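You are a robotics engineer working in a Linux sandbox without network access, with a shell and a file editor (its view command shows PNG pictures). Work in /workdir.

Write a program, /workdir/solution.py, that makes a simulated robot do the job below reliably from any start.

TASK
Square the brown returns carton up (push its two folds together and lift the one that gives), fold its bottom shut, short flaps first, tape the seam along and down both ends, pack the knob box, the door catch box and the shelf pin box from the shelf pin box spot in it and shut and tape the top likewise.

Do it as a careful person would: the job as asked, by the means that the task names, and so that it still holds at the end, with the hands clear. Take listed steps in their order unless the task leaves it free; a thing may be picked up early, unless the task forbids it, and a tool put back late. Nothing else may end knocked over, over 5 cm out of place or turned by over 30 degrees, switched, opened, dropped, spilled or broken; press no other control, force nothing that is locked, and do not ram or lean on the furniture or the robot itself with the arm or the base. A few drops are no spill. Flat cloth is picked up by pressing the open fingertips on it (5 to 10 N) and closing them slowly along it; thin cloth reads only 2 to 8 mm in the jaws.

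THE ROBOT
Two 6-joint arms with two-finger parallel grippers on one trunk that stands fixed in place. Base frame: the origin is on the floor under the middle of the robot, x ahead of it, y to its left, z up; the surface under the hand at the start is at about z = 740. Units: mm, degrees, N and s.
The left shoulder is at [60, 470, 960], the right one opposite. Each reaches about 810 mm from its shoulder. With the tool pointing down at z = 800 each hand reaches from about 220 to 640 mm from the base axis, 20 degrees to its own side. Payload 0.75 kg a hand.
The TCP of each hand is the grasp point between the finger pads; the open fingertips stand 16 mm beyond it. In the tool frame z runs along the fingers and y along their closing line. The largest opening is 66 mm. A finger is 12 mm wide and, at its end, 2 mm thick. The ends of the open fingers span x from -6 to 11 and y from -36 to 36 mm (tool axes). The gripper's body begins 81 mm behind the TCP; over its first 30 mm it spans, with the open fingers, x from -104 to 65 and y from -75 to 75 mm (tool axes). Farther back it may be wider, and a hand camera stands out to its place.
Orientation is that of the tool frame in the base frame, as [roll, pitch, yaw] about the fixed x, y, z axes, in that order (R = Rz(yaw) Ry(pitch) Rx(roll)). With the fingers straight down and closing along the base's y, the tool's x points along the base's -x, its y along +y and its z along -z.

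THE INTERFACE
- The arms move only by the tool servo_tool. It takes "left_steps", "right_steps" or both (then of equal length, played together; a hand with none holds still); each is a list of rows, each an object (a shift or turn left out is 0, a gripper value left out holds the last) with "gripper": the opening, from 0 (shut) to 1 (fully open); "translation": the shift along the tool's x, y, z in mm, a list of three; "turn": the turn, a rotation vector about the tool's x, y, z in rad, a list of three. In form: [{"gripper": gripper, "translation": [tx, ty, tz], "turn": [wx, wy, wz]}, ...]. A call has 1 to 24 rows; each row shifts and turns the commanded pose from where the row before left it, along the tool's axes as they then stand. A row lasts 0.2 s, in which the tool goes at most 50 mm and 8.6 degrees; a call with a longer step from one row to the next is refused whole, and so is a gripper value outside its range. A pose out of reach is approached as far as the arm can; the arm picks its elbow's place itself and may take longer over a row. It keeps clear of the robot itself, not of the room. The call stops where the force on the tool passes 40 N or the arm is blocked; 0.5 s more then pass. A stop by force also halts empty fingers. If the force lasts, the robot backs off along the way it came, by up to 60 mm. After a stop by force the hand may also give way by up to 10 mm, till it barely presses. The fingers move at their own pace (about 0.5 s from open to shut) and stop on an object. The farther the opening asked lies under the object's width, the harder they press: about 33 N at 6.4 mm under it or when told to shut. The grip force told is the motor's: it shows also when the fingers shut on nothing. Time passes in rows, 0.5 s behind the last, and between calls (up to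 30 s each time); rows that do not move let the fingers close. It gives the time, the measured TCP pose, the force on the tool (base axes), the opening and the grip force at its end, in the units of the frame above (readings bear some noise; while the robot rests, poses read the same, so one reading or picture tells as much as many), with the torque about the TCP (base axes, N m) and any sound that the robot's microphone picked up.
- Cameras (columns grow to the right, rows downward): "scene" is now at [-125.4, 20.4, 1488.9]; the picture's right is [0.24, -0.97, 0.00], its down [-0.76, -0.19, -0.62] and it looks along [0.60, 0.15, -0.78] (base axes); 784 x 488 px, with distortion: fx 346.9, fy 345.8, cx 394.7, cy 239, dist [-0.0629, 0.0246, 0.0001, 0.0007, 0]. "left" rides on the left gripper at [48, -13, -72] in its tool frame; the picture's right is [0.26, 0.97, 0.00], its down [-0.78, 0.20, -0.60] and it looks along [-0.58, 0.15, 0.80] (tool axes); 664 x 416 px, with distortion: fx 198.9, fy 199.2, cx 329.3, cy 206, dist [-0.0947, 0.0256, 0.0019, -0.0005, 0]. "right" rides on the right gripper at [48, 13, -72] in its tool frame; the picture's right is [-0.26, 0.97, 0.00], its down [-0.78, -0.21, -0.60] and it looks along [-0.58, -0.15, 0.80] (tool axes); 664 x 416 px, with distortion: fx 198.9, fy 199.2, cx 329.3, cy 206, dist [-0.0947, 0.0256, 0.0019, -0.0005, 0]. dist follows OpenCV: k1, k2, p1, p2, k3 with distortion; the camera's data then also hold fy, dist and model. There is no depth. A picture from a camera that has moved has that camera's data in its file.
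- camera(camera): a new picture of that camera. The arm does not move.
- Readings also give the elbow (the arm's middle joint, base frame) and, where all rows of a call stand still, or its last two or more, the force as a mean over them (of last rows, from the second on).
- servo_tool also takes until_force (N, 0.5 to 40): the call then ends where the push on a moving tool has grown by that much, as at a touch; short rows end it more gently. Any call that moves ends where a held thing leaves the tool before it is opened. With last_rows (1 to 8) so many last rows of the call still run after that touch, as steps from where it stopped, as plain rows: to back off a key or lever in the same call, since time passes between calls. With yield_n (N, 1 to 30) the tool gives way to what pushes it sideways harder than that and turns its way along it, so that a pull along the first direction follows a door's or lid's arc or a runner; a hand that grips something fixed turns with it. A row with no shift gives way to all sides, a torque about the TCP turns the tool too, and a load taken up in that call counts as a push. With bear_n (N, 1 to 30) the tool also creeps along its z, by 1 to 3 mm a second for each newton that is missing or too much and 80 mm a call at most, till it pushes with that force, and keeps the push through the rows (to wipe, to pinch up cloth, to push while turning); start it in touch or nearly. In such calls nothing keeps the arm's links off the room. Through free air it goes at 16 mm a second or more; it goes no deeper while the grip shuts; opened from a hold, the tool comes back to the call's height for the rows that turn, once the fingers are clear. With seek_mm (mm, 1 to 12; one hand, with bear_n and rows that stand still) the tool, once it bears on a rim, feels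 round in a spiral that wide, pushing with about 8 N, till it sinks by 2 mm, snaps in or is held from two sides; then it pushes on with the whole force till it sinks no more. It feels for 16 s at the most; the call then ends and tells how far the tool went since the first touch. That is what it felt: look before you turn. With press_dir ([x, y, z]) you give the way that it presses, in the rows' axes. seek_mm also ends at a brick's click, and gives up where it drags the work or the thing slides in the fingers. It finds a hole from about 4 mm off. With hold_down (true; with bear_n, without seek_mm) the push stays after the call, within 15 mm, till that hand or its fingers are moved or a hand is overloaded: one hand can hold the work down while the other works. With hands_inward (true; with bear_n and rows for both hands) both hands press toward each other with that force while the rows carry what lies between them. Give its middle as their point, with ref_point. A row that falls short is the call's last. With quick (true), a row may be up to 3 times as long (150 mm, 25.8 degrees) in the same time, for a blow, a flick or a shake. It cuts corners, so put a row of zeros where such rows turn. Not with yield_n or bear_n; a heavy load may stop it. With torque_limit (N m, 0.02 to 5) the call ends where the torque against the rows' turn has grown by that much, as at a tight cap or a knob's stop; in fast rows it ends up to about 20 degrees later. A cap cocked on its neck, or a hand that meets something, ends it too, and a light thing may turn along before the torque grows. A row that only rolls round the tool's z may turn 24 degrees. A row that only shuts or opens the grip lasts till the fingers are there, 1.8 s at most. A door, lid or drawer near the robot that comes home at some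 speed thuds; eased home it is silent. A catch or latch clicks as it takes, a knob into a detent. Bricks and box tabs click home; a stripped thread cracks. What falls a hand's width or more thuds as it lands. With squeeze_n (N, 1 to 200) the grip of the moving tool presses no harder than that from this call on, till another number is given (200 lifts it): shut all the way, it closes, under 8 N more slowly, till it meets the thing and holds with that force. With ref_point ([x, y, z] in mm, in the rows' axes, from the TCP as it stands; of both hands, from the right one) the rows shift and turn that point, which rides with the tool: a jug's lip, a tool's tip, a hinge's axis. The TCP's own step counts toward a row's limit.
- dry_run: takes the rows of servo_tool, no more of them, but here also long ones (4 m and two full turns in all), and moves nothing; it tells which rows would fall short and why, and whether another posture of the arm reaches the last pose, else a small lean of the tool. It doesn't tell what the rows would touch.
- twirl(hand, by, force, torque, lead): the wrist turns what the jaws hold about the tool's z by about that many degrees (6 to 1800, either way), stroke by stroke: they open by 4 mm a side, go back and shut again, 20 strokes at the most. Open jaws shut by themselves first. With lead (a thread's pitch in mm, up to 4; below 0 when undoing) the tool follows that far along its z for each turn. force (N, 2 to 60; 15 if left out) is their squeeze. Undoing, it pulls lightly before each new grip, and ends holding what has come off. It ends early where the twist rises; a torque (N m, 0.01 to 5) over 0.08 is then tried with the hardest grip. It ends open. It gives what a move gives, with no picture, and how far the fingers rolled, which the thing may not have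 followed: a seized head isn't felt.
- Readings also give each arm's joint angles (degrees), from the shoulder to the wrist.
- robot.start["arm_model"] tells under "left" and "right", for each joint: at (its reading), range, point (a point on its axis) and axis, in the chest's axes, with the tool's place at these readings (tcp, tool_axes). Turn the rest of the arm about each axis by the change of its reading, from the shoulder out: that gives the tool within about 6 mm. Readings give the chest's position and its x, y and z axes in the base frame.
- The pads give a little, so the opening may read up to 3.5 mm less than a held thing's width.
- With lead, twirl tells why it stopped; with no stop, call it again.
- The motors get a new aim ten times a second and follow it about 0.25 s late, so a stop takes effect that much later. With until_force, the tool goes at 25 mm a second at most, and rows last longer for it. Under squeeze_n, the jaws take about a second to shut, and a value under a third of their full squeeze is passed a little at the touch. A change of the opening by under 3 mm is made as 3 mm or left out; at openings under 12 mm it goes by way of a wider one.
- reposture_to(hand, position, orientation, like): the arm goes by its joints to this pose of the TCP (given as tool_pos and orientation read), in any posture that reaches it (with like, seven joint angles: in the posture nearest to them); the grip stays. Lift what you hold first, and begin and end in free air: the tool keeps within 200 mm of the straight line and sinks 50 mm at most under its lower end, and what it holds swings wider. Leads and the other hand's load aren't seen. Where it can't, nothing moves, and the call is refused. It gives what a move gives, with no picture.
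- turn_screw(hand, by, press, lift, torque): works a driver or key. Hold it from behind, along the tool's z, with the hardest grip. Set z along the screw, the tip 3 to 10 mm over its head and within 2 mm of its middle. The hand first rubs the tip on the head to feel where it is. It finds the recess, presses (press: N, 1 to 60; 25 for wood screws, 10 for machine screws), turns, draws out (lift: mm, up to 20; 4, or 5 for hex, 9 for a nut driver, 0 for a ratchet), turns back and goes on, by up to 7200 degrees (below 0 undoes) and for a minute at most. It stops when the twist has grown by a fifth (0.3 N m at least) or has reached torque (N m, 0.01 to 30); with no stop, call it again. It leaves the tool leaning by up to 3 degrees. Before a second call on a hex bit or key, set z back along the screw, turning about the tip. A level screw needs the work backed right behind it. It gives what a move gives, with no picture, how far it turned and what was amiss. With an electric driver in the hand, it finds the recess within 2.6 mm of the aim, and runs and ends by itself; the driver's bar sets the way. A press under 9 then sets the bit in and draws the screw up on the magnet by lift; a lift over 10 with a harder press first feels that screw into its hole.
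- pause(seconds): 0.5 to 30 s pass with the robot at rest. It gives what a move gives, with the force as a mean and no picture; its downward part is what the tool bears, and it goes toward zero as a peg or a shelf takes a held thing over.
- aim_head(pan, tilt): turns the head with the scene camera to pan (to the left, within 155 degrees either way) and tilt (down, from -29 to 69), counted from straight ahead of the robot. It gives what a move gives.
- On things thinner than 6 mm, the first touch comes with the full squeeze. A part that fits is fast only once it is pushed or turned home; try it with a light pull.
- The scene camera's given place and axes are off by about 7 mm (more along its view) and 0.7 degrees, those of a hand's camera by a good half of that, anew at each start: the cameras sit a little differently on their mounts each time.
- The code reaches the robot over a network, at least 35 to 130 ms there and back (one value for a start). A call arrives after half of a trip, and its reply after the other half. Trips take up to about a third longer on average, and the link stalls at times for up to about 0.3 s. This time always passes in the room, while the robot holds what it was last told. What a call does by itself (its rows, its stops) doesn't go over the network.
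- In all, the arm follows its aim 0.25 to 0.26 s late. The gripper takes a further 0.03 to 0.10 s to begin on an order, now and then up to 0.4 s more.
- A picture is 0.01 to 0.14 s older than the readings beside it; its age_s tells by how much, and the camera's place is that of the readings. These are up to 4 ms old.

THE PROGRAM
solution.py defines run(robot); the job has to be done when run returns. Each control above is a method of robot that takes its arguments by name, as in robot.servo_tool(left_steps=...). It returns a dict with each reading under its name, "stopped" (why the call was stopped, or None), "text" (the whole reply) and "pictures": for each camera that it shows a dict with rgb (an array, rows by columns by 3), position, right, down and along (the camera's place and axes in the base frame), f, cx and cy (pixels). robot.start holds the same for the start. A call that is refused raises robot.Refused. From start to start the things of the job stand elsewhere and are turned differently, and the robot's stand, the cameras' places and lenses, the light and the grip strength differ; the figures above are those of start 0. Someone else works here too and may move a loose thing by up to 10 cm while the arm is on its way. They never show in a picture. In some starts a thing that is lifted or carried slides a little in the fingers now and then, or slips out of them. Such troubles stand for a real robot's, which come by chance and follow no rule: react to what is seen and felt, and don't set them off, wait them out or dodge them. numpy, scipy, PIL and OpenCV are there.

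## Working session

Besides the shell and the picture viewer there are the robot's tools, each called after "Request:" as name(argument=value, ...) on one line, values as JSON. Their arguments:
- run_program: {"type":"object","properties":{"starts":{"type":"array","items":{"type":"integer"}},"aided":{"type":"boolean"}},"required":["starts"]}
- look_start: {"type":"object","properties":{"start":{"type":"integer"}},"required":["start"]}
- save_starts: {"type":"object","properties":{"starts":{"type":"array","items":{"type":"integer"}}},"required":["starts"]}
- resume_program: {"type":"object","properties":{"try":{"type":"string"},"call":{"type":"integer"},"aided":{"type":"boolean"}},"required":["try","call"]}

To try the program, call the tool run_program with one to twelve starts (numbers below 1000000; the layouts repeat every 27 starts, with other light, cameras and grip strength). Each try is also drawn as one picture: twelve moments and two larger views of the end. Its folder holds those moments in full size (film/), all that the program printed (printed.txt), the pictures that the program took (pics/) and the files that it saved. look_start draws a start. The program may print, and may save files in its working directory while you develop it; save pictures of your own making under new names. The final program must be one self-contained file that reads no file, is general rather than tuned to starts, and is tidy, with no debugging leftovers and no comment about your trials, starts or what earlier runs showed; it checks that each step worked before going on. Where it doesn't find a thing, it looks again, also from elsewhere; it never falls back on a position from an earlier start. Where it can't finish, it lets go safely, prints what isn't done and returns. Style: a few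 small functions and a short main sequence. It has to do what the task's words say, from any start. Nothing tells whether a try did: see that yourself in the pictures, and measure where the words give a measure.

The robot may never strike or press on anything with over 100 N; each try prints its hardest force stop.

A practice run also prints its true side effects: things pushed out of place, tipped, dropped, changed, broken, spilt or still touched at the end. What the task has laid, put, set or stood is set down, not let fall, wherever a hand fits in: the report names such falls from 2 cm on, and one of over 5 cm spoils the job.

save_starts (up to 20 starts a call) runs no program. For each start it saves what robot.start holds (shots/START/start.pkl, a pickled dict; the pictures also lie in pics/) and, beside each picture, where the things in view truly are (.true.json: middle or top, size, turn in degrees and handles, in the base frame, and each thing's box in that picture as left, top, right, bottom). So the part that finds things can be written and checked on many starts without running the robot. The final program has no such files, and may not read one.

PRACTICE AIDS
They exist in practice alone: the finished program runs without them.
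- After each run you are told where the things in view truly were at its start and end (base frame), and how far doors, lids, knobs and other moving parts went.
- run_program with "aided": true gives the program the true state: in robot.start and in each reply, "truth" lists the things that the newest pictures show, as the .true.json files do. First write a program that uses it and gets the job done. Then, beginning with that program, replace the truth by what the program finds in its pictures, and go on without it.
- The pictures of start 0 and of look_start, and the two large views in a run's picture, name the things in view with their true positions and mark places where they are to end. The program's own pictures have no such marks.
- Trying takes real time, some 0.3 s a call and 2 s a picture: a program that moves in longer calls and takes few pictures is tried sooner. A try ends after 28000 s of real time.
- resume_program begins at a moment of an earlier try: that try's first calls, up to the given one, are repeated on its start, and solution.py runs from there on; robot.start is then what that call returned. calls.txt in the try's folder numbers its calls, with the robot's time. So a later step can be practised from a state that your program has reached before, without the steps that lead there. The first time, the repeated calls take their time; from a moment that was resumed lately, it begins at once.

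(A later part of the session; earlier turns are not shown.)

```bash
cd /workdir/src; cat a_core.py b_motion.py c_cam.py d_survey.py
```

```text
"""Square up the returns carton, fold and tape its bottom, pack three boxes in it, and fold and tape its top.

Things are found by fitting their outlines to the pictures. The soft arms are led joint by joint, and press by being
aimed beyond what they touch. Each step in STEPS is checked in new pictures and repeated if it has not worked.
Poses are 4 x 4 matrices in the base frame; the units are mm, degrees and N.
"""
from collections import namedtuple
from contextlib import suppress
from itertools import combinations

import cv2
import numpy as np
from scipy.optimize import least_squares
from scipy.spatial.transform import Rotation

X, Y, Z = np.eye(3)
HANDS = ("left", "right")
CAMERAS = HANDS + ("scene",)
HEAD = {"pan": -8, "tilt": 50}
Sighting = namedtuple("Sighting", "shape place bends score support")


# ---- Geometry --------------------------------------------------------------------------------------------------------

def vec(*values):
    return np.array(values, float)


def unit(v):
    return np.asarray(v, float) / np.linalg.norm(v)


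def turn(rotvec):
    return cv2.Rodrigues(np.asarray(rotvec, float))[0]


def rot(axis, degrees):
    return turn(unit(axis) * np.radians(degrees))


def rotvec(matrix):
    return Rotation.from_matrix(matrix).as_rotvec()


def pose(position=(0, 0, 0), axes=np.eye(3)):
    out = np.eye(4)
    out[:3, :3], out[:3, 3] = axes, position
    return out


def inv(T):
    return np.linalg.inv(T)


def apply(T, points):
    return np.asarray(points, float) @ T[:3, :3].T + T[:3, 3]


def axes(z, y):
    """Tool axes with the fingers along z and closing, as nearly as can be, along y."""
    z = unit(z)
    y = unit(y - np.dot(y, z) * z)
    return np.column_stack([np.cross(y, z), y, z])


def shifted(T, shift):
    return pose(T[:3, 3] + shift, T[:3, :3])


def raised(T, height):
    return shifted(T, max(height - T[2, 3], 0) * Z)


def between(A, B, share):
    spin = rotvec(A[:3, :3].T @ B[:3, :3])
    return pose(A[:3, 3] + share * (B[:3, 3] - A[:3, 3]), A[:3, :3] @ turn(share * spin))


def gap(A, B):
    """Distance (mm) and angle (degrees) between two poses."""
    return np.linalg.norm(A[:3, 3] - B[:3, 3]), np.degrees(np.linalg.norm(rotvec(A[:3, :3].T @ B[:3, :3])))


def is_near(A, B, distance, angle):
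    return np.all(np.less(gap(A, B), (distance, angle)))


def tip(point, R, aside=0):
    """The tool pose with axes R that puts the ends of the fingers at this point."""
    return pose(point - R @ vec(2, aside, 16), R)


def placed(x, y, yaw):
    return pose((x, y, TABLE), rot(Z, yaw))


# ---- The things of the job -------------------------------------------------------------------------------------------

DOWN = axes(-Z, Y)
TABLE = 740
BOXES = {"knob box": (85, 55, 38), "door catch box": (100, 45, 30), "shelf pin box": (70, 50, 34)}
LYING, PROPPED = [(-30, 30), (-45, 15), (0, 0)], [(-30, 30), (0, 0), (-38, 38)]  # ranges of box_shape's numbers
HUES = {"knob box": (135, 35), "door catch box": (19, 8), "shelf pin box": (222, 25), "tape gun": (0, 9)}
BOTTOM_UP, TOP_UP = 187, 104  # the height of the carton's upper rim over the table
TURNED_HEIGHTS = {0: 118, -90: 88, -180: 71, -270: 88}  # of its middle, by how far it is rolled from bottom up
HUB, ROLLER, HANDLE_WIDTH = vec(36, 8, 24.5), vec(141, -50, 0), 21.8
GUN_GRASP = tip(vec(-45, -17, -7), rot(Z, 180) @ DOWN)

# Where things are brought to be worked on, chosen by the arms' reach.
SLOTS = [placed(x, 355, 90) for x in (375, 460, 545)]
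SQUARING_PLACE, TURNING_PLACE, TAPING_PLACE = placed(395, 100, 90), placed(400, 10, 90), placed(405, -78, 131)
LIFTING_PLACE, LAYING_PLACE = pose((515, -490, TABLE + 29), rot(Z, 82)), placed(440, -525, 10)
# The boxes' places in the carton: in its middle, clear of the short flaps' swing.
PACKING = dict(zip(BOXES, (pose((0, -37, 9), rot(X, -8)), pose((0, 37, 9), rot(X, 8)), pose((0, -27, 45), rot(Z, 90)))))

# ---- The arms --------------------------------------------------------------------------------------------------------

LINKS = (vec(0, 0, 0), vec(59.5, 0, 300), vec(0, 0, 200), vec(0, 0, 100), vec(0, 0, 104.7), vec(0, 0, 95))
LOW, HIGH = vec(-175, -104, 2, -175, -105, -175), vec(175, 70, 178, 175, 126, 175)
PLAY = vec(0.2, 1.05, 0.55, 0.2, 0.32, 0.26)  # degrees by which each joint trails its aim
SAG = vec(0, 2.4, 1.8, 5, 2.5, 0)  # degrees per metre of the hand's lever
GIVE = vec(0.38, 0.28, 0.18, 0.63, 0.3, 2.5)  # degrees per N m
FINGERTIPS = vec(0, 0, 12)
REST = {"left": vec(0, -22, 112, 0, 70, 0), "right": vec(-25, -22, 112, 0, 70, 0)}
SURVEY_POSTURES = ((60, 0, 55, -30, 75, 115), (-15, 15, 70, 80, 105, 115), (-20, -45, 125, 70, 75, 50),
                   (40, 0, 125, 90, 25, -10), (5, -30, 140, 65, 35, -105), (30, 15, 75, -10, 70, -45),
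                   (60, -10, 135, -55, 25, 0), (65, 25, 125, -90, 95, 45))
OVER_CARTON, BEYOND_CARTON = vec(45, 26, 71, 12, 71, 118), vec(9, 39, 71, 60, 74, 124)
GUN_WAY_BACK = [vec(73, 5, 98, 62, -38, -68), vec(35, -8, 112, -14, -22, 6), vec(6, 8, 104, -58, -44, 83)]


def side(hand):
    return 1 if hand == "left" else -1


def shoulder(hand):
    return vec(60, 470 * side(hand), 960)


def chain(hand, q):
    """The tool's pose, and a point on each joint's axis with that axis, at joint angles q."""
    roll = -side(hand) * Z
    p, R, points, dirs = shoulder(hand), np.eye(3), [], []
    for angle, axis, link in zip(q, (roll, Y, Y, roll, Y, roll), LINKS):
        points.append(p)
        dirs.append(R @ axis)
        R = R @ rot(axis, angle)
        p = p + R @ link
    return pose(p, R), np.array(points), np.array(dirs)


def postures(hand, T):
    """Both sets of joint angles (wrist bent either way) that reach T; none if it is too far."""
    w = T[:3, 3] - 199.7 * T[:3, 2] - shoulder(hand)
    upper, crook = np.hypot(59.5, 300), np.arctan2(59.5, 300)
    c = (w @ w - upper ** 2 - 300 ** 2) / (600 * upper)
    if abs(c) > 1:
        return []
    bend, swing = np.arccos(c), np.arctan2(w[1], w[0])
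    lift = np.arctan2(np.hypot(w[0], w[1]), w[2]) - np.arctan2(300 * np.sin(bend), upper + 300 * c) - crook
    M = (turn(swing * Z) @ turn((lift + bend + crook) * Y)).T @ T[:3, :3]
    k = -side(hand)
    return [np.degrees([k * swing, lift, bend + crook, k * np.arctan2(s * M[1, 2], s * M[0, 2]),
                        s * np.arccos(np.clip(M[2, 2], -1, 1)), k * np.arctan2(s * M[2, 1], -s * M[2, 0])])
            for s in (1, -1)]


def room(q):
    """Degrees left to the nearest joint limit."""
    return min((q - LOW).min(), (HIGH - q).min())


def levers(hand, q):
    """The lever (m) that the hand's weight has about each joint."""
    _, points, dirs = chain(hand, q)
    return np.einsum("ij,ij->i", dirs, np.cross(points[5] - points, -Z)) / 1000


def read_pose(reply, hand):
    return pose(reply[hand + "_tool_pos"],
                Rotation.from_euler("xyz", reply[hand + "_orientation"], degrees=True).as_matrix())


def read_joints(reply, hand):
    return np.delete(np.array(reply[hand + "_joint angles"], float), 2)



# ---- Moving ----------------------------------------------------------------------------------------------------------

class Trouble(Exception):
    """Something did not go as planned; the step may be tried again."""


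def within_reach(hand, T):
    """T, leaned about the fingertips by a few degrees where the arm would otherwise be stretched straight."""
    wrist = apply(T, -199.7 * Z) - shoulder(hand)
    axis = np.cross(T[:3, 2], unit(wrist))
    lean = np.clip(np.degrees((np.linalg.norm(wrist) - 590) / 216 / np.linalg.norm(axis)), 0, 12)
    return tip(apply(T, (2, 0, 16)), rot(axis, lean) @ T[:3, :3])


def nearest_posture(hand, T, q, margin=1):
    options = [p for p in postures(hand, T) if room(p) > margin and np.abs(p - q).max() < 100]
    if not options:
        raise Trouble(f"the {hand} hand cannot reach {T[:3, 3].round()}")
    return min(options, key=lambda p: np.abs(p - q).sum())


def posture(hand, T, bend=0):
    """The joint angles for T with the wrist bent the usual way (0) or the other (1)."""
    options = postures(hand, within_reach(hand, T))
    return nearest_posture(hand, within_reach(hand, T), options[bend] if options else 0)


class Arm:
    """Turns wanted joint angles into aims for the servo, allowing for the joints' offsets, sag, play and give."""

    def __init__(self, hand, reply):
        self.hand, self.offsets = hand, np.zeros(6)
        self.restart(reply)

    def restart(self, reply):
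        self.q, self.lag = read_joints(reply, self.hand) + self.offsets, np.zeros(6)
        self.bearing = FINGERTIPS  # the point of the tool that pushes
        self.steer(self.q, np.zeros(3))

    def steer(self, q, push):
        T, points, dirs = chain(self.hand, q)
        give = GIVE * np.einsum("ij,ij->i", dirs, np.cross(apply(T, self.bearing) - points, push)) / 1000
        self.lag = np.clip(self.lag + (q - self.q) / 0.25, -1, 1)
        self.aim = chain(self.hand, q - self.offsets + PLAY * self.lag - SAG * levers(self.hand, q) + give)[0]
        self.q, self.wanted, self.push = q, T, push
        return self.aim


def leg(hand, q, goal, count):
    """Joint angles on the way to a goal: in a straight line to a pose, joint by joint to joint angles."""
    if np.ndim(goal) == 1:
        return list(np.linspace(q, goal, count + 1)[1:])
    start, way = chain(hand, q)[0], [q]
    for share in np.linspace(0, 1, count + 1)[1:]:
        way.append(nearest_posture(hand, within_reach(hand, between(start, goal, share)), way[-1]))
    return way[1:]


def rows_needed(hand, q, goal, speed, spin):
    poses = [chain(hand, p)[0] for p in np.linspace(q, goal, 9)] if np.ndim(goal) == 1 else [chain(hand, q)[0], goal]
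    steps = np.array([gap(a, b) for a, b in zip(poses, poses[1:])])
    return int(len(steps) * (steps / (0.2 * speed, 0.2 * spin)).max()) + 1


def servo_rows(aims):
    """Rows that lead the hands together through their lists of aims, none of them too long."""
    rows = {hand: [] for hand in aims}
    for pairs in zip(*(zip(way, way[1:]) for way in aims.values())):
        shares = np.linspace(0, 1, 2 + int(max(np.divide(gap(*pair), (49, 8.5)).max() for pair in pairs)))
        for hand, pair in zip(aims, pairs):
            for a, b in zip(shares, shares[1:]):
                step = inv(between(*pair, a)) @ between(*pair, b)
                rows[hand].append({"translation": step[:3, 3].tolist(), "turn": rotvec(step[:3, :3]).tolist()})
    return rows


class Rig:
    """The robot, with what has been measured about its arms and cameras."""

    def __init__(self, robot):
        self.robot, self.reply = robot, robot.start
        self.arms = {hand: Arm(hand, robot.start) for hand in HANDS}
        self.mounts = {hand: inv(read_pose(robot.start, hand)) @ told_pose(robot.start["pictures"][hand])
                       for hand in HANDS}
        self.camera_errors = {camera: np.eye(4) for camera in CAMERAS}
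        self.agreement = 0  # the share of the survey's rays that meet
        self.carton = None  # its latest sighting
        self.ways = {}  # for each box, how it was last seen to lie
        self.put_down = {}  # for each hand that carries something, how to be rid of it
        self.gun_home = None  # where the hand took the tape gun, while that is away from there
        self.packed = []  # the boxes that have been let go in the carton

    def call(self, name, **arguments):
        try:
            reply = getattr(self.robot, name)(**arguments)
        except self.robot.Refused as refusal:
            raise Trouble(f"{name} was refused: {refusal}") from refusal
        if "left_tool_pos" in reply:
            self.reply = reply
        if reply["stopped"]:
            raise Trouble(reply["stopped"])
        return reply

    def at(self, hand):
        return chain(hand, read_joints(self.reply, hand) + self.arms[hand].offsets)[0]

    def width(self, hand):
        return self.reply[hand + "_grip_width"]

    def holds(self, hand):
        return 15 < self.width(hand) < 63

    def look(self, camera="scene"):
        pic = dict(self.call("camera", camera=camera)["pictures"][camera], camera=camera)
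        pic["told"] = told_pose(pic)
        if camera in HANDS:
            pic["mount"] = self.mounts[camera]
            pic["joints"] = nearest_posture(camera, pic["told"] @ inv(pic["mount"]), self.arms[camera].q, -10)
        pic["pose"] = true_pose(pic, self.arms[camera].offsets if camera in HANDS else 0, self.camera_errors[camera])
        return pic

    def look_from(self, hand, q):
        """Take a picture with a hand's camera at these joint angles, and come back to rest."""
        self.go({hand: q}, speed=215, spin=36, grip=1, settle=1)
        pic = self.look(hand)
        self.rest(hand)
        return pic

    def go(self, goals, speed=150, spin=30, grip=None, push=None, settle=0, **options):
        """Lead each hand through its goal or list of goals, while its push changes evenly to the one given."""
        goals = {hand: goal if isinstance(goal, list) else [goal] for hand, goal in goals.items()}
        ways = {hand: [self.arms[hand].q] for hand in goals}
        for stage in zip(*goals.values()):
            count = max(rows_needed(hand, ways[hand][-1], goal, speed, spin) for hand, goal in zip(goals, stage))
            for hand, goal in zip(goals, stage):
                ways[hand] += leg(hand, ways[hand][-1], goal, count)
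        aims = {}
        for hand, way in ways.items():
            arm = self.arms[hand]
            pushes = np.linspace(arm.push, (push or {}).get(hand, arm.push), len(way))
            aims[hand] = [arm.steer(q, force) for q, force in zip(way, pushes)] + settle * [arm.aim]
        rows = servo_rows(aims)
        for hand in rows if grip is not None else ():
            rows[hand][0]["gripper"] = grip[hand] if isinstance(grip, dict) else grip
        self.play(rows, options)
        for hand in goals:
            if not is_near(self.at(hand), self.arms[hand].wanted, 75, 20):
                raise Trouble(f"the {hand} hand has not followed")
            if hand in self.put_down and not self.holds(hand):
                raise Trouble(f"the {hand} hand has lost what it held")

    def play(self, rows, options):
        for first in range(0, max(map(len, rows.values())), 24):
            steps = {hand + "_steps": some[first:first + 24] for hand, some in rows.items()}
            self.call("servo_tool", **steps, **options)

    def nudge(self, shifts, **how):
        """Shift the hands from where they are wanted now, and stop pushing."""
        self.go({hand: shifted(self.arms[hand].wanted, shift) for hand, shift in shifts.items()},
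                push=dict.fromkeys(shifts, np.zeros(3)), **how)

    def stay(self, *hands, **how):
        """Change the grip or the push without moving."""
        self.go({hand: self.arms[hand].q for hand in hands}, **{"settle": 2, **how})

    def anchor(self, hand, q):
        """Send the arm to these joint angles outright, since servo rows only tell it by how much its aim changes."""
        aim = self.arms[hand].steer(q, self.arms[hand].push)
        self.call("reposture_to", hand=hand, position=aim[:3, 3].tolist(), like=np.insert(q, 2, 0).tolist(),
                  orientation=Rotation.from_matrix(aim[:3, :3]).as_euler("xyz", degrees=True).tolist())

    def hover(self, goals, height, grip=None):
        """Swing the hands to this height over their goals."""
        self.go({hand: posture(hand, raised(T, height)) for hand, T in goals.items()}, speed=215, spin=36, grip=grip,
                settle=1)

    def rest(self, *hands, height=0):
        """Lift the hands to this height and swing them out of the head camera's view."""
        self.go({hand: [raised(self.arms[hand].wanted, height), REST[hand]] for hand in hands}, speed=215, spin=36,
                push=dict.fromkeys(hands, np.zeros(3)))
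        for hand in hands:
            if not is_near(self.at(hand), self.arms[hand].wanted, 11, 3):
                self.anchor(hand, REST[hand])

# ---- Cameras and their calibration -----------------------------------------------------------------------------------

def told_pose(pic):
    R = np.column_stack([pic["right"], pic["down"], pic["along"]])
    return pose(pic["position"], Rotation.from_matrix(R).as_matrix())


def project(pic, points):
    local = (np.asarray(points, float) - pic["pose"][:3, 3]) @ pic["pose"][:3, :3]
    x, y = np.clip(np.moveaxis(local[..., :2], -1, 0) / np.maximum(local[..., 2], 1), -2.5, 2.5)
    k1, k2, p1, p2, k3 = pic["dist"]
    r2 = x * x + y * y
    gain = 1 + r2 * (k1 + r2 * (k2 + r2 * k3))
    return np.stack([pic["cx"] + pic["f"] * (x * gain + 2 * p1 * x * y + p2 * (r2 + 2 * x * x)),
                     pic["cy"] + pic["fy"] * (y * gain + 2 * p2 * x * y + p1 * (r2 + 2 * y * y))], -1)


def true_pose(pic, offsets, camera_error):
    """Where the camera really was, given its arm's joint offsets and its error on its mount."""
    if pic["camera"] not in HANDS:
        return pic["told"] @ camera_error
    return chain(pic["camera"], pic["joints"] + offsets)[0] @ pic["mount"] @ camera_error


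def features(pic, view):
    """Rays and descriptors of a picture's keypoints, found after turning it to a view that all pictures share."""
    def rays(u, v):
        return np.stack([u - 500, v - 500, np.full_like(u, 1.25 * pic["f"])], -1) @ view.T

    pixels = project(pic, pic["pose"][:3, 3] + rays(*np.mgrid[:1000., :1000.][::-1])).astype(np.float32)
    grey = cv2.cvtColor(pic["rgb"], cv2.COLOR_RGB2GRAY)
    turned, seen = (cv2.remap(image, pixels, None, cv2.INTER_CUBIC) for image in (grey, np.ones_like(grey)))
    sift = cv2.SIFT_create(contrastThreshold=0.012, enable_precise_upscale=True)
    points = {point.pt: point for point in sift.detect(turned, cv2.erode(seen, np.ones((15, 15))))}
    points = sorted((point for point in points.values() if point.size < 16), key=lambda point: -point.response)[:1200]
    for point in points:
        point.angle = 0
    if len(points) < 10:
        return np.zeros((0, 3)), np.zeros((0, 128))
    points, marks = sift.compute(turned, points)
    found = rays(*np.array([point.pt for point in points]).T) @ pic["pose"][:3, :3]
    return found / np.linalg.norm(found, axis=1, keepdims=True), np.sqrt(marks / marks.sum(1, keepdims=True))


def matches(pics):
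    """Rows of two pictures' numbers and their rays to one and the same point."""
    rows = []
    for view in (DOWN, axes(X - 0.2 * Z, -Z)):
        found = [features(pic, view) for pic in pics]
        for i, j in combinations([n for n in range(len(pics)) if len(found[n][0])], 2):
            unlike = 1 - found[i][1] @ found[j][1].T
            best, (first, second) = unlike.argmin(1), np.partition(unlike, 1)[:, :2].T
            sure = np.flatnonzero((first < 0.5 * second) & (unlike.argmin(0)[best] == np.arange(len(best))))
            rows += [(i, j, *found[i][0][n], *found[j][0][best[n]]) for n in sure[::len(sure) // 60 + 1]]
    return np.array(rows)


def ray_misses(pics, pairs, errors):
    """By how many degrees each pair of rays fails to meet, given the joint offsets and camera errors."""
    cameras = np.array([true_pose(pic, *errors[pic["camera"]]) for pic in pics])
    A, B = cameras[pairs[:, 0].astype(int)], cameras[pairs[:, 1].astype(int)]
    a, b = np.einsum("nij,nj->ni", A[:, :3, :3], pairs[:, 2:5]), np.einsum("nij,nj->ni", B[:, :3, :3], pairs[:, 5:])
    across_a, across_b = np.cross(B[:, :3, 3] - A[:, :3, 3], np.stack([a, b]))
    return np.degrees((across_a * b).sum(1) / np.sqrt((across_a ** 2 + across_b ** 2).sum(1)))


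def fit_errors(pics, pairs):
    """The joint offsets and camera errors that make the matched rays meet, and the share of them that then do."""
    def errors(x):
        return {camera: (row[:6] * (0.7, 0.5, 0.5, 2, 2, 2), pose(6 * row[6:9], turn(slack * row[9:])))
                for camera, row, slack in zip(CAMERAS, x.reshape(3, 12), (0.004, 0.004, 0.01))}

    def residuals(x, scale):
        misses = ray_misses(pics, pairs, errors(x)) / scale
        return np.r_[misses / np.sqrt(1 + misses ** 2), x]

    x = np.zeros(36)
    for scale in (4, 1.5, 0.5, 0.2):
        x = least_squares(residuals, x, args=(scale,), method="lm", max_nfev=300, ftol=1e-5).x
    return errors(x), np.mean(np.abs(ray_misses(pics, pairs, errors(x))) < 0.2)


def survey(rig):
    """Measure the joints' offsets and the cameras' mounting errors from pictures of the room."""
    rig.call("aim_head", **HEAD)
    rig.rest(*HANDS)
    pics = [rig.look()]
    for q in SURVEY_POSTURES:
        rig.go(dict.fromkeys(HANDS, vec(*q)), speed=215, spin=36, settle=2)
        pics += [rig.look(hand) for hand in HANDS]
    rig.rest(*HANDS)
    errors, rig.agreement = fit_errors(pics, matches(pics))
    rig.camera_errors = {camera: errors[camera][1] for camera in CAMERAS}
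    for hand in HANDS:
        rig.arms[hand].offsets = errors[hand][0]
        rig.anchor(hand, REST[hand])
```

```bash
cd /workdir/src; cat e_fit.py f_find.py h_main.py
```

```text
# ---- Fitting outlines to pictures ------------------------------------------------------------------------------------

def blur(image, sigma):
    return cv2.GaussianBlur(image, (0, 0), sigma)


def lookup(image, pixels):
    values = cv2.remap(image, pixels.reshape(len(pixels), -1, 2).astype(np.float32), None, cv2.INTER_LINEAR)
    return values.reshape(pixels.shape[:-1] + image.shape[2:])


def edge_field(pic):
    """For each pixel, how clearly an edge runs through it, as a vector at twice the edge's angle."""
    tones = blur(np.log(pic["rgb"] + np.float32(25)), 0.6)
    gx, gy = (cv2.Sobel(tones, -1, dx, 1 - dx, scale=1 / 8) for dx in (1, 0))
    contrast = blur((gx * gx + gy * gy).mean(2), 3) + 1e-4
    return np.dstack([(gy * gy - gx * gx).mean(2), (-2 * gx * gy).mean(2)]) / contrast[..., None]


def unhidden(eye, points, panels):
    """Which points (tries by points) the eye sees past the rectangular panels."""
    seen, rays = np.ones(points.shape[:2], bool), (points - eye).astype(np.float32)
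    for panel in panels:
        u, v = panel[:, 1] - panel[:, 0], panel[:, 3] - panel[:, 0]
        frame = np.stack([w / (w * w).sum(1, keepdims=True) for w in (u, v, np.cross(u, v))], 2).astype(np.float32)
        start, way = (eye - panel[:, :1]).astype(np.float32) @ frame, rays @ frame
        share = -start[..., 2:] / (way[..., 2:] + 1e-12)
        inside = np.abs(start[..., :2] + share * way[..., :2] - 0.5) < 0.5
        seen &= ~(inside[..., 0] & inside[..., 1] & (share[..., 0] < 0.997))
    return seen


def crowding(pixels, middles, ways, seen):
    """How many visible sides of the outlines run along each piece, so that an edge counts only once."""
    corners = pixels[:, :, ::6]
    sides = (np.roll(corners, -1, 2) - corners).reshape(len(pixels), -1, 1) + 1e-6
    local = (middles[:, None] - corners.reshape(sides.shape)) * (1 / sides)
    there = np.take_along_axis(seen.reshape(len(seen), -1, 6), np.clip(6 * local.real, 0, 5).astype(int), 2)
    there &= (np.abs(local.real - 0.5) < 0.5) & (np.abs((ways[:, None] * (np.abs(sides) / sides)).imag) < 0.35)
    return np.maximum((there * np.clip(1.6 - np.abs(local.imag) * np.abs(sides) / 2.5, 0, 1)).sum(1), 1)


def outline_score(pic, field, outlines):
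    """How much edge lies under the visible parts of each try's outlines, and how long those are in pixels."""
    steps = [np.repeat(np.roll(line, -1, 1) - line, 24 // line.shape[1], 1) * line.shape[1] / 24 for line in outlines]
    starts = [line[:, :1] + np.cumsum(step, 1) - step for line, step in zip(outlines, steps)]
    seen = unhidden(pic["pose"][:3, 3], np.hstack(starts) + np.hstack(steps) / 2,
                    [line for line in outlines if line.shape[1] == 4])
    pixels = (project(pic, np.stack(starts, 1)) @ (1, 1j)).astype(np.complex64)
    pieces = (np.roll(pixels, -1, 2) - pixels).reshape(seen.shape) + 1e-6
    middles, ways = pixels.reshape(seen.shape) + pieces / 2, pieces / np.abs(pieces)
    edges = lookup(field, np.stack([middles.real, middles.imag], -1)) @ (1, 1j)
    lengths = seen * (edges != 0) * np.abs(pieces) / crowding(pixels, middles, ways, seen)
    return (lengths * (edges / ways ** 2).real).sum(1), lengths.sum(1) + 1


def fit(pic, shape, guess, slack, bends=(), tries=1500):
    """Lay a shape's outlines on the picture's edges; their mean support runs from 0 to about 2.

    The pose is sought within slack (x, y, z, roll, pitch, yaw) of the guess, and each bend within its (low, high).
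    """
    def measure(values, sigma):
        values = values.reshape(-1, len(low))
        R = guess[:3, :3] @ Rotation.from_rotvec(values[:, 3:6], degrees=True).as_matrix()
        origins = apply(guess, values[:, None, :3])
        return outline_score(pic, fields[sigma],
                             [corners @ R.transpose(0, 2, 1) + origins for corners in shape(*values[:, 6:].T)])

    def score(values, sigma):
        support, length = measure(values, sigma)
        return (support - 0.55 / max(sigma, 1) ** 2 * length).reshape(values.shape[:-1])

    field, chance = edge_field(pic), np.random.default_rng(pic["rgb"].sum())
    fields = {sigma: blur(field, sigma) for sigma in (4, 3, 2, 1.2, 0.6)}
    low, high = np.array([(-s, s) for s in slack] + list(bends), float).T
    pace = np.r_[2, 2, 2, 1, 1, 1, np.full(len(low) - 6, 1.5)]
    best = chance.uniform(low, high, (tries, len(low)))
    scores = np.concatenate([score(some, 4) for some in np.array_split(best, tries // 250)])
    for share, sigma, rounds in ((25, 3, 4), (70, 2, 6), (250, 1.2, 10), (750, 0.6, 14)):
        best = best[np.argsort(-scores)[:tries // share + 2]]
        for _ in range(rounds):
            size = (len(best), 8 + 150 // len(best), len(low))
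            kin = best[:, None] + sigma * pace * chance.standard_t(1.5, size) * (chance.random(size) < 0.45)
            kin = np.where(chance.random(size) < 0.08, chance.uniform(low, high, size), np.clip(kin, low, high))
            kin[:, 0] = best
            marks = np.concatenate([score(some, sigma) for some in np.array_split(kin, len(kin) // 40 + 1)])
            best, scores = kin[np.arange(len(kin)), marks.argmax(1)], marks.max(1)
    values = best[scores.argmax()]
    return Sighting(shape, guess @ pose(values[:3], turn(np.radians(values[3:6]))), values[6:], scores.max(),
                    np.divide(*measure(values, 0.6))[0])


def outline(*corners):
    numbers = np.stack(np.broadcast_arrays(*(number for corner in corners for number in corner)), -1)
    return numbers.reshape(-1, len(corners), 3).astype(float)


def walls(corners, low, high):
    return [outline((*a, low), (*b, low), (*b, high), (*a, high)) for a, b in zip(corners, corners[1:] + corners[:1])]


def ring(x, y, z, radius):
    angles, radius = np.radians(np.arange(0, 360, 15)), radius / np.cos(np.radians(7.5))
    return outline(*((x + radius * np.cos(a), y + radius * np.sin(a), z) for a in angles))


def box_shape(size):
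    """A box with its label toward one side or the other; a fallen one may be tipped over or propped up at one end."""
    def shape(facing, tipped, slope):
        x, y, z = size[0] / 2, np.where(tipped > 0, size[2], size[1]) / 2, np.where(tipped > 0, size[1], size[2])
        corners = [(x, y), (-x, y), (-x, -y), (x, -y)]
        label = outline(*((0.94 * a, 0.66 * b - 0.26 * y * np.sign(facing), z) for a, b in corners))
        R = Rotation.from_rotvec(np.outer(slope, Y), degrees=True).as_matrix()
        return [line @ R + x * abs(R[:, :1, 2:]) * Z
                for line in walls(corners, 0, z) + [outline(*((a, b, z) for a, b in corners)), label]]
    return shape


def roll_shape(height=HUB[2]):
    return [ring(*HUB[:2], height, 54), ring(*HUB[:2], height, 38)]


def gun_shape(pic, place):
    """The tape gun's roll, hub, roller, handle and, if that is on top, side plate, as the picture would show them."""
    across, up = unit(np.cross(X, apply(inv(place), pic["pose"][:3, 3]) - (0, -17, 0))), np.sign(place[2, 2])
    _, y, z = np.sign(across) * (0, 4, 10) + 7 * across
    handle = outline((-156, y - 17, z), (-22, y - 17, z), (-22, -y - 17, -z), (-156, -y - 17, -z))
    plate = [outline((-39, 27, -29), (61, 26, -29), (144, -54, -29), (-38, -29, -29))] if up < 0 else []
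    return lambda: roll_shape(up * HUB[2]) + [ring(*ROLLER[:2], 26 * up, 12), handle] + plate


def sleeve_shape(angle):
    """The carton lying on one long wall and opened by this angle, with the creases of its flaps."""
    c, s = np.cos(np.radians(angle)), np.sin(np.radians(angle))
    half, height = 120 + 2 * s, 8 + 169 * s
    folds = [(half, 6 - 4 * s), (half - 170 * c, height), (-half - 170 * c, height), (-half, 2)]
    return [line[..., (0, 2, 1)] for line in walls(folds, -136, 136) + walls(folds, -50, 50)[:2]]


def carton_shape(rim):
    """The standing carton, skewed by an angle, with its near, right, far and left flap each bent in by one."""
    def shape(skew, *flaps):
        lean = 88 * np.sin(np.radians(skew))
        corners = [(123 + lean, 88), (-123 + lean, 88), (-123 - lean, -88), (123 - lean, -88)]
        panels = walls(corners, 0, rim)
        for wall, inward, drop, bend in zip(panels[:4], (-Y, X, Y, -X), (0, 4, 0, 4), np.radians(flaps)):
            hinge = 0.987 * wall[:, 2:] + 0.013 * wall[:, :1:-1] - drop * Z
            reach = np.outer(np.sin(bend), 86 * inward + 2 * Z) + np.outer(np.cos(bend), 85 * Z)
            panels.append(np.hstack([hinge, hinge[:, ::-1] + reach[:, None]]))
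        return panels
    return shape


def turned_shape(roll):
    """The carton with its bottom taped and its top flaps open, rolled from bottom up about its middle."""
    def shape(*flaps):
        panels = carton_shape(TOP_UP)(0 * flaps[0], *flaps)
        bottom = np.stack([wall[:, 0] for wall in panels[:4]], 1)
        panels += [bottom, bottom * (1, 24 / 88, 1)]
        return [(panel - TURNED_HEIGHTS[-180] * Z) @ rot(X, 180 + roll).T for panel in panels]
    return shape


# ---- Finding things --------------------------------------------------------------------------------------------------

def colour_spot(pic, hue, low, high, height):
    """The place on the table, between two corners, that shows most of a strong hue (its middle and spread)."""
    places = np.stack(np.meshgrid(*map(np.arange, low, high, (3, 3)), [height], indexing="ij"), -1)[:, :, 0]
    hsv = cv2.cvtColor(lookup(pic["rgb"], project(pic, places)) + np.float32(8), cv2.COLOR_RGB2HSV)
    likeness = blur(np.exp(-(((hsv[..., 0] - hue[0] + 180) % 360 - 180) / hue[1]) ** 2) * hsv[..., 1] ** 4, 5)
    return places.reshape(-1, 3)[likeness.argmax()]


def search(rig, what, locate):
    """Look for a thing with the head camera; if it is not seen well, look again with the head turned."""
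    for pan, tilt in ((0, 0), (14, 4), (-14, 4)):
        if pan:
            rig.call("aim_head", pan=HEAD["pan"] + pan, tilt=HEAD["tilt"] + tilt)
        found = locate(rig.look())
        if pan:
            rig.call("aim_head", **HEAD)
        if found.support > 0.75:
            return found
    raise Trouble(f"the {what} is not to be seen")


def fit_box(pic, name, ways):
    spot = colour_spot(pic, HUES[name], (190, -150), (740, 470), TABLE + 25)
    rough = fit(pic, box_shape(BOXES[name]), placed(*spot[:2], 0), (62, 62, 0, 0, 0, 105), ways, 5000)
    return fit(pic, rough.shape, rough.place, (16, 22, 0, 0, 0, 7), ways, 3000)


def find_box(rig, name):
    def locate(pic):
        lying, propped = fit_box(pic, name, LYING), fit_box(pic, name, PROPPED)
        return propped if propped.score > lying.score and abs(propped.bends[2]) > 17 else lying

    found = search(rig, name, locate)
    rig.ways[name] = PROPPED if found.bends[2] else LYING
    return found.place


def find_gun(rig):
    def locate(pic):
        spot = colour_spot(pic, HUES["tape gun"], (190, -780), (780, -220), TABLE + 29)
        guesses = [pose(spot, rot(Z, yaw) @ rot(X, roll)) for yaw in (10, 100, 190, 280) for roll in (0, 180)]
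        rough = max((fit(pic, gun_shape(pic, guess), guess @ pose(35 * X), (120, 90, 0, 0, 0, 55), tries=5000)
                     for guess in guesses), key=lambda found: found.score)
        return fit(pic, gun_shape(pic, rough.place), rough.place, (12, 12, 0, 0, 0, 6), tries=4000)

    return search(rig, "tape gun", locate).place


def fit_sleeve(pic):
    return max((fit(pic, sleeve_shape, placed(430, -20, 90), (230, 170, 0, 0, 0, 45), [angles], 9000)
                for angles in ((1, 4), (4, 105))), key=lambda found: found.score)


def fit_carton(pic, rim, shut=False):
    bends = [(-2, 2)] + [(90, 90)] * 4 if shut else [(-10, 10)] + [(-45, 72), (-8, 98)] * 2
    return fit(pic, carton_shape(rim), placed(405, -30, 110), (150, 115, 0, 0, 0, 45), bends, 12000)


def find_sleeve(rig):
    """Where the lying carton is, and by how much it is opened."""
    rig.carton = search(rig, "carton", fit_sleeve)
    return rig.carton.place, rig.carton.bends[0]


def find_carton(rig, rim, shut=False):
    """Where the standing carton is, and by how much its near, right, far and left flap are bent in."""
    rig.carton = search(rig, "carton", lambda pic: fit_carton(pic, rim, shut))
    return rig.carton.place, rig.carton.bends[1:]


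def find_turned_carton(rig):
    """How far the carton with its shut bottom is rolled from bottom up, and where its middle is."""
    def locate(pic):
        return max((fit(pic, shape, shifted(placed(405, -30, 110), TURNED_HEIGHTS[roll] * Z), (150, 115, 0, 0, 0, 45),
                        [(-7, 7)] * 4, 5000) for shape, roll in rolls.items()),
                   key=lambda found: found.score * found.support)

    rolls = {turned_shape(roll): roll for roll in TURNED_HEIGHTS}
    rig.carton = search(rig, "carton", locate)
    return rolls[rig.carton.shape], rig.carton.place


def confirm(pic, what, shape, place, bends=(), reach=(105, 105, 30), least=0.5):
    """Tell where exactly a thing is, just before it is touched, unless someone has moved it."""
    near, far = (fit(pic, shape, place, (x, y, 0, 0, 0, yaw), bends, 4000) for x, y, yaw in ((12, 10, 8), reach))
    if near.support < least or far.support > 1.22 * near.support and not is_near(far.place, near.place, 10, 6):
        raise Trouble(f"the {what} has been moved")
    return near.place


def has_box_colour(pic, name, place):
    """Whether a box at this place, held against the white of its label, has the colour of the one named."""
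    corners = project(pic, apply(place, np.hstack(box_shape(BOXES[name])(0, 0, 0))[0]))
    inside = cv2.fillConvexPoly(np.zeros(pic["rgb"].shape[:2]), cv2.convexHull(corners.round().astype(np.int32)), 1)
    colours = pic["rgb"][cv2.erode(inside, np.ones((5, 5))) > 0] + 1.0
    if len(colours) < 50:
        return False
    white = colours[colours.min(1) >= np.percentile(colours.min(1), 85)].mean(0)
    return np.argmax(colours.mean(0) / white) == round(HUES[name][0] / 120)


def confirm_carton(rig):
    shape, place, bends = rig.carton[:3]
    return confirm(rig.look(), "carton", shape, place, list(zip(bends, bends)))


def confirm_box(rig, name, place):
    return confirm(rig.look("left"), name, box_shape(BOXES[name]), place, rig.ways[name], (65, 16, 10), 0.78)


def confirm_gun(rig, place):
    pic = rig.look("right")
    return confirm(pic, "tape gun", gun_shape(pic, place), place)


def gun_in_hand(rig):
    """The hand's pose in the frame of the gun that it holds, which may have slid and turned between the pads."""
    pic, place = rig.look("right"), rig.at("right") @ inv(GUN_GRASP)
    found = fit(pic, roll_shape, place, (25, 4, 15, 2, 15, 0), tries=3000)
    for reach in (5, 3, 1.5):
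        found = fit(pic, roll_shape, found.place, reach * vec(1, 0.9, 1, 0.45, 1, 0), tries=3000)
    if found.support < 0.7:
        raise Trouble("the tape gun is not in the hand")
    slip = inv(place) @ found.place
    return inv(pose(slip[:3, 3] * (1, 0, 1), turn(rotvec(slip[:3, :3]) * Y))) @ GUN_GRASP


def has_buckled(rig, sleeve):
    """Whether the flat carton, lifted by one fold, has begun to open and is not just tilted like a plank."""
    found = fit(rig.look(), sleeve_shape, sleeve @ pose(4 * Z, rot(Y, 2)), (15, 15, 5, 0, 2.5, 4), [(1, 18)])
    return found.bends[0] > 8 and found.support > 0.85 * rig.carton.support


def tape_tint(pic, place, spots):
    """How much more amber than the card on both sides each spot (along, height) on the carton's middle line looks."""
    points = [[(along, across, height) for across in (-7, 7, -62, 62)] for along, height in spots]
    warmth = np.log(lookup(blur(np.float32(pic["rgb"]), 1), project(pic, apply(place, points))) + 5) @ (2, -1, -1)
    return warmth[:, :2].min(1) - warmth[:, 2:].mean(1)


# ---- Checks and the main sequence ------------------------------------------------------------------------------------

def is_surveyed(rig):
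    return rig.agreement > 0.3


def is_clear(rig):
    return all(is_parked(find_box(rig, name)) for name in BOXES)


def is_square(rig):
    return find_sleeve(rig)[1] > 80


def is_standing(rig):
    pic = rig.look()
    return fit_carton(pic, BOTTOM_UP).score > fit_sleeve(pic).score


def short_flaps_are_in(rig, rim):
    """They are partly hidden then, so ask whether the picture is explained about as well with them folded."""
    pic = rig.look()
    free = fit_carton(pic, rim)
    bends = [(76, 100) if n in (2, 4) else (bend, bend) for n, bend in enumerate(free.bends)]
    return fit(pic, free.shape, free.place, (3, 3, 0, 0, 0, 1), bends).score > free.score - 55


def long_flaps_are_in(rig, rim):
    return min(find_carton(rig, rim)[1][::2]) > 35


def is_taped(rig, rim):
    """Whether tape runs along the whole seam and down the near end and, as the right hand sees it, the far end."""
    place = find_carton(rig, rim, shut=True)[0]
    seam, end = [(along, rim + 2) for along in range(-110, 111, 20)], vec(*((124, rim - down) for down in (12, 26, 40)))
    return (tape_tint(rig.look(), place, [*seam, *end]).min() > 0.11
            and tape_tint(rig.look_from("right", BEYOND_CARTON), place, end * (-1, 1)).min() > 0.25)


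def is_top_up(rig):
    return find_turned_carton(rig)[0] == -180


def is_splayed(rig):
    return max(find_carton(rig, TOP_UP)[1][::2]) < -12


def is_packed(rig, name):
    """Whether the left hand's camera sees the box in the carton."""
    place = rig.carton.place
    pic = rig.look_from("left", OVER_CARTON)
    spot = colour_spot(pic, HUES[name], place[:2, 3] - (60, 80), place[:2, 3] + (60, 80), TABLE + 55)
    found = fit(pic, box_shape(BOXES[name]), pose(spot - 28 * Z), (60, 60, 22, 0, 0, 105), LYING, 8000)
    return found.support > 0.7 if name in rig.packed else found.support > 1.2 and has_box_colour(pic, name, found.place)


def is_tidy(rig):
    return rig.gun_home is None


STEPS = [
    ("measure the arms and cameras", survey, is_surveyed),
    ("make room on the table", clear_table, is_clear),
    ("square the carton up", square_up, is_square),
    ("stand it bottom up", stand_up, is_standing),
    ("fold the short bottom flaps", fold_short_flaps, short_flaps_are_in, BOTTOM_UP),
    ("fold the long bottom flaps", fold_long_flaps, long_flaps_are_in, BOTTOM_UP),
    ("tape the bottom", tape_seam, is_taped, BOTTOM_UP),
    ("turn it top up", turn_top_up, is_top_up),
    ("spread the long top flaps", splay_flaps, is_splayed),
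    *((f"pack the {name}", pack, is_packed, name) for name in BOXES),
    ("fold the short top flaps", fold_short_flaps, short_flaps_are_in, TOP_UP),
    ("fold the long top flaps", fold_long_flaps, long_flaps_are_in, TOP_UP),
    ("tape the top", tape_seam, is_taped, TOP_UP),
    ("put the tape gun back", tidy_gun, is_tidy),
]


def withdraw(rig, hand):
    """Put down what the hand carries, or let go of what it pinches, and bring it to rest."""
    arm = rig.arms[hand]
    arm.restart(rig.call("pause", seconds=2))
    if hand in rig.put_down and rig.holds(hand):
        rig.nudge({hand: np.clip(1090 - arm.wanted[2, 3], 0, 220 if hand == "left" else 120) * Z}, speed=80)
        rig.anchor(hand, arm.q)
        rig.put_down[hand]()
    rig.put_down.pop(hand, None)
    if rig.width(hand) > 1.5 and rig.reply[hand + "_gripper_force"] > 5:
        rig.stay(hand, grip=min(rig.width(hand) / 66 + 0.55, 1))
    with suppress(Trouble):
        while rig.at(hand)[2, 3] < 1035:
            rig.nudge({hand: 45 * Z})
    if arm.q[4] > 0:
        with suppress(Trouble):
            rig.rest(hand)
    rig.anchor(hand, REST[hand])


def recover(rig, hand):
    for _ in range(3):
        with suppress(Trouble):
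            withdraw(rig, hand)
            return True
    return False


def attempt(rig, what, step, check, *arguments):
    """Carry a step out, several times if need be, and tell whether it has worked."""
    for _ in range(8):
        try:
            step(rig, *arguments)
        except Trouble as trouble:
            print(f"{what}: {trouble}")
            if not all([recover(rig, hand) for hand in HANDS]):
                return False
        with suppress(Trouble):
            if check(rig, *arguments):
                return True
    return False


def run(robot):
    rig = Rig(robot)
    for number, step in enumerate(STEPS):
        if not attempt(rig, *step):
            print("Not done:", "; ".join(what for what, *_ in STEPS[number:]))
            return
    print("The carton is packed and taped.")
```

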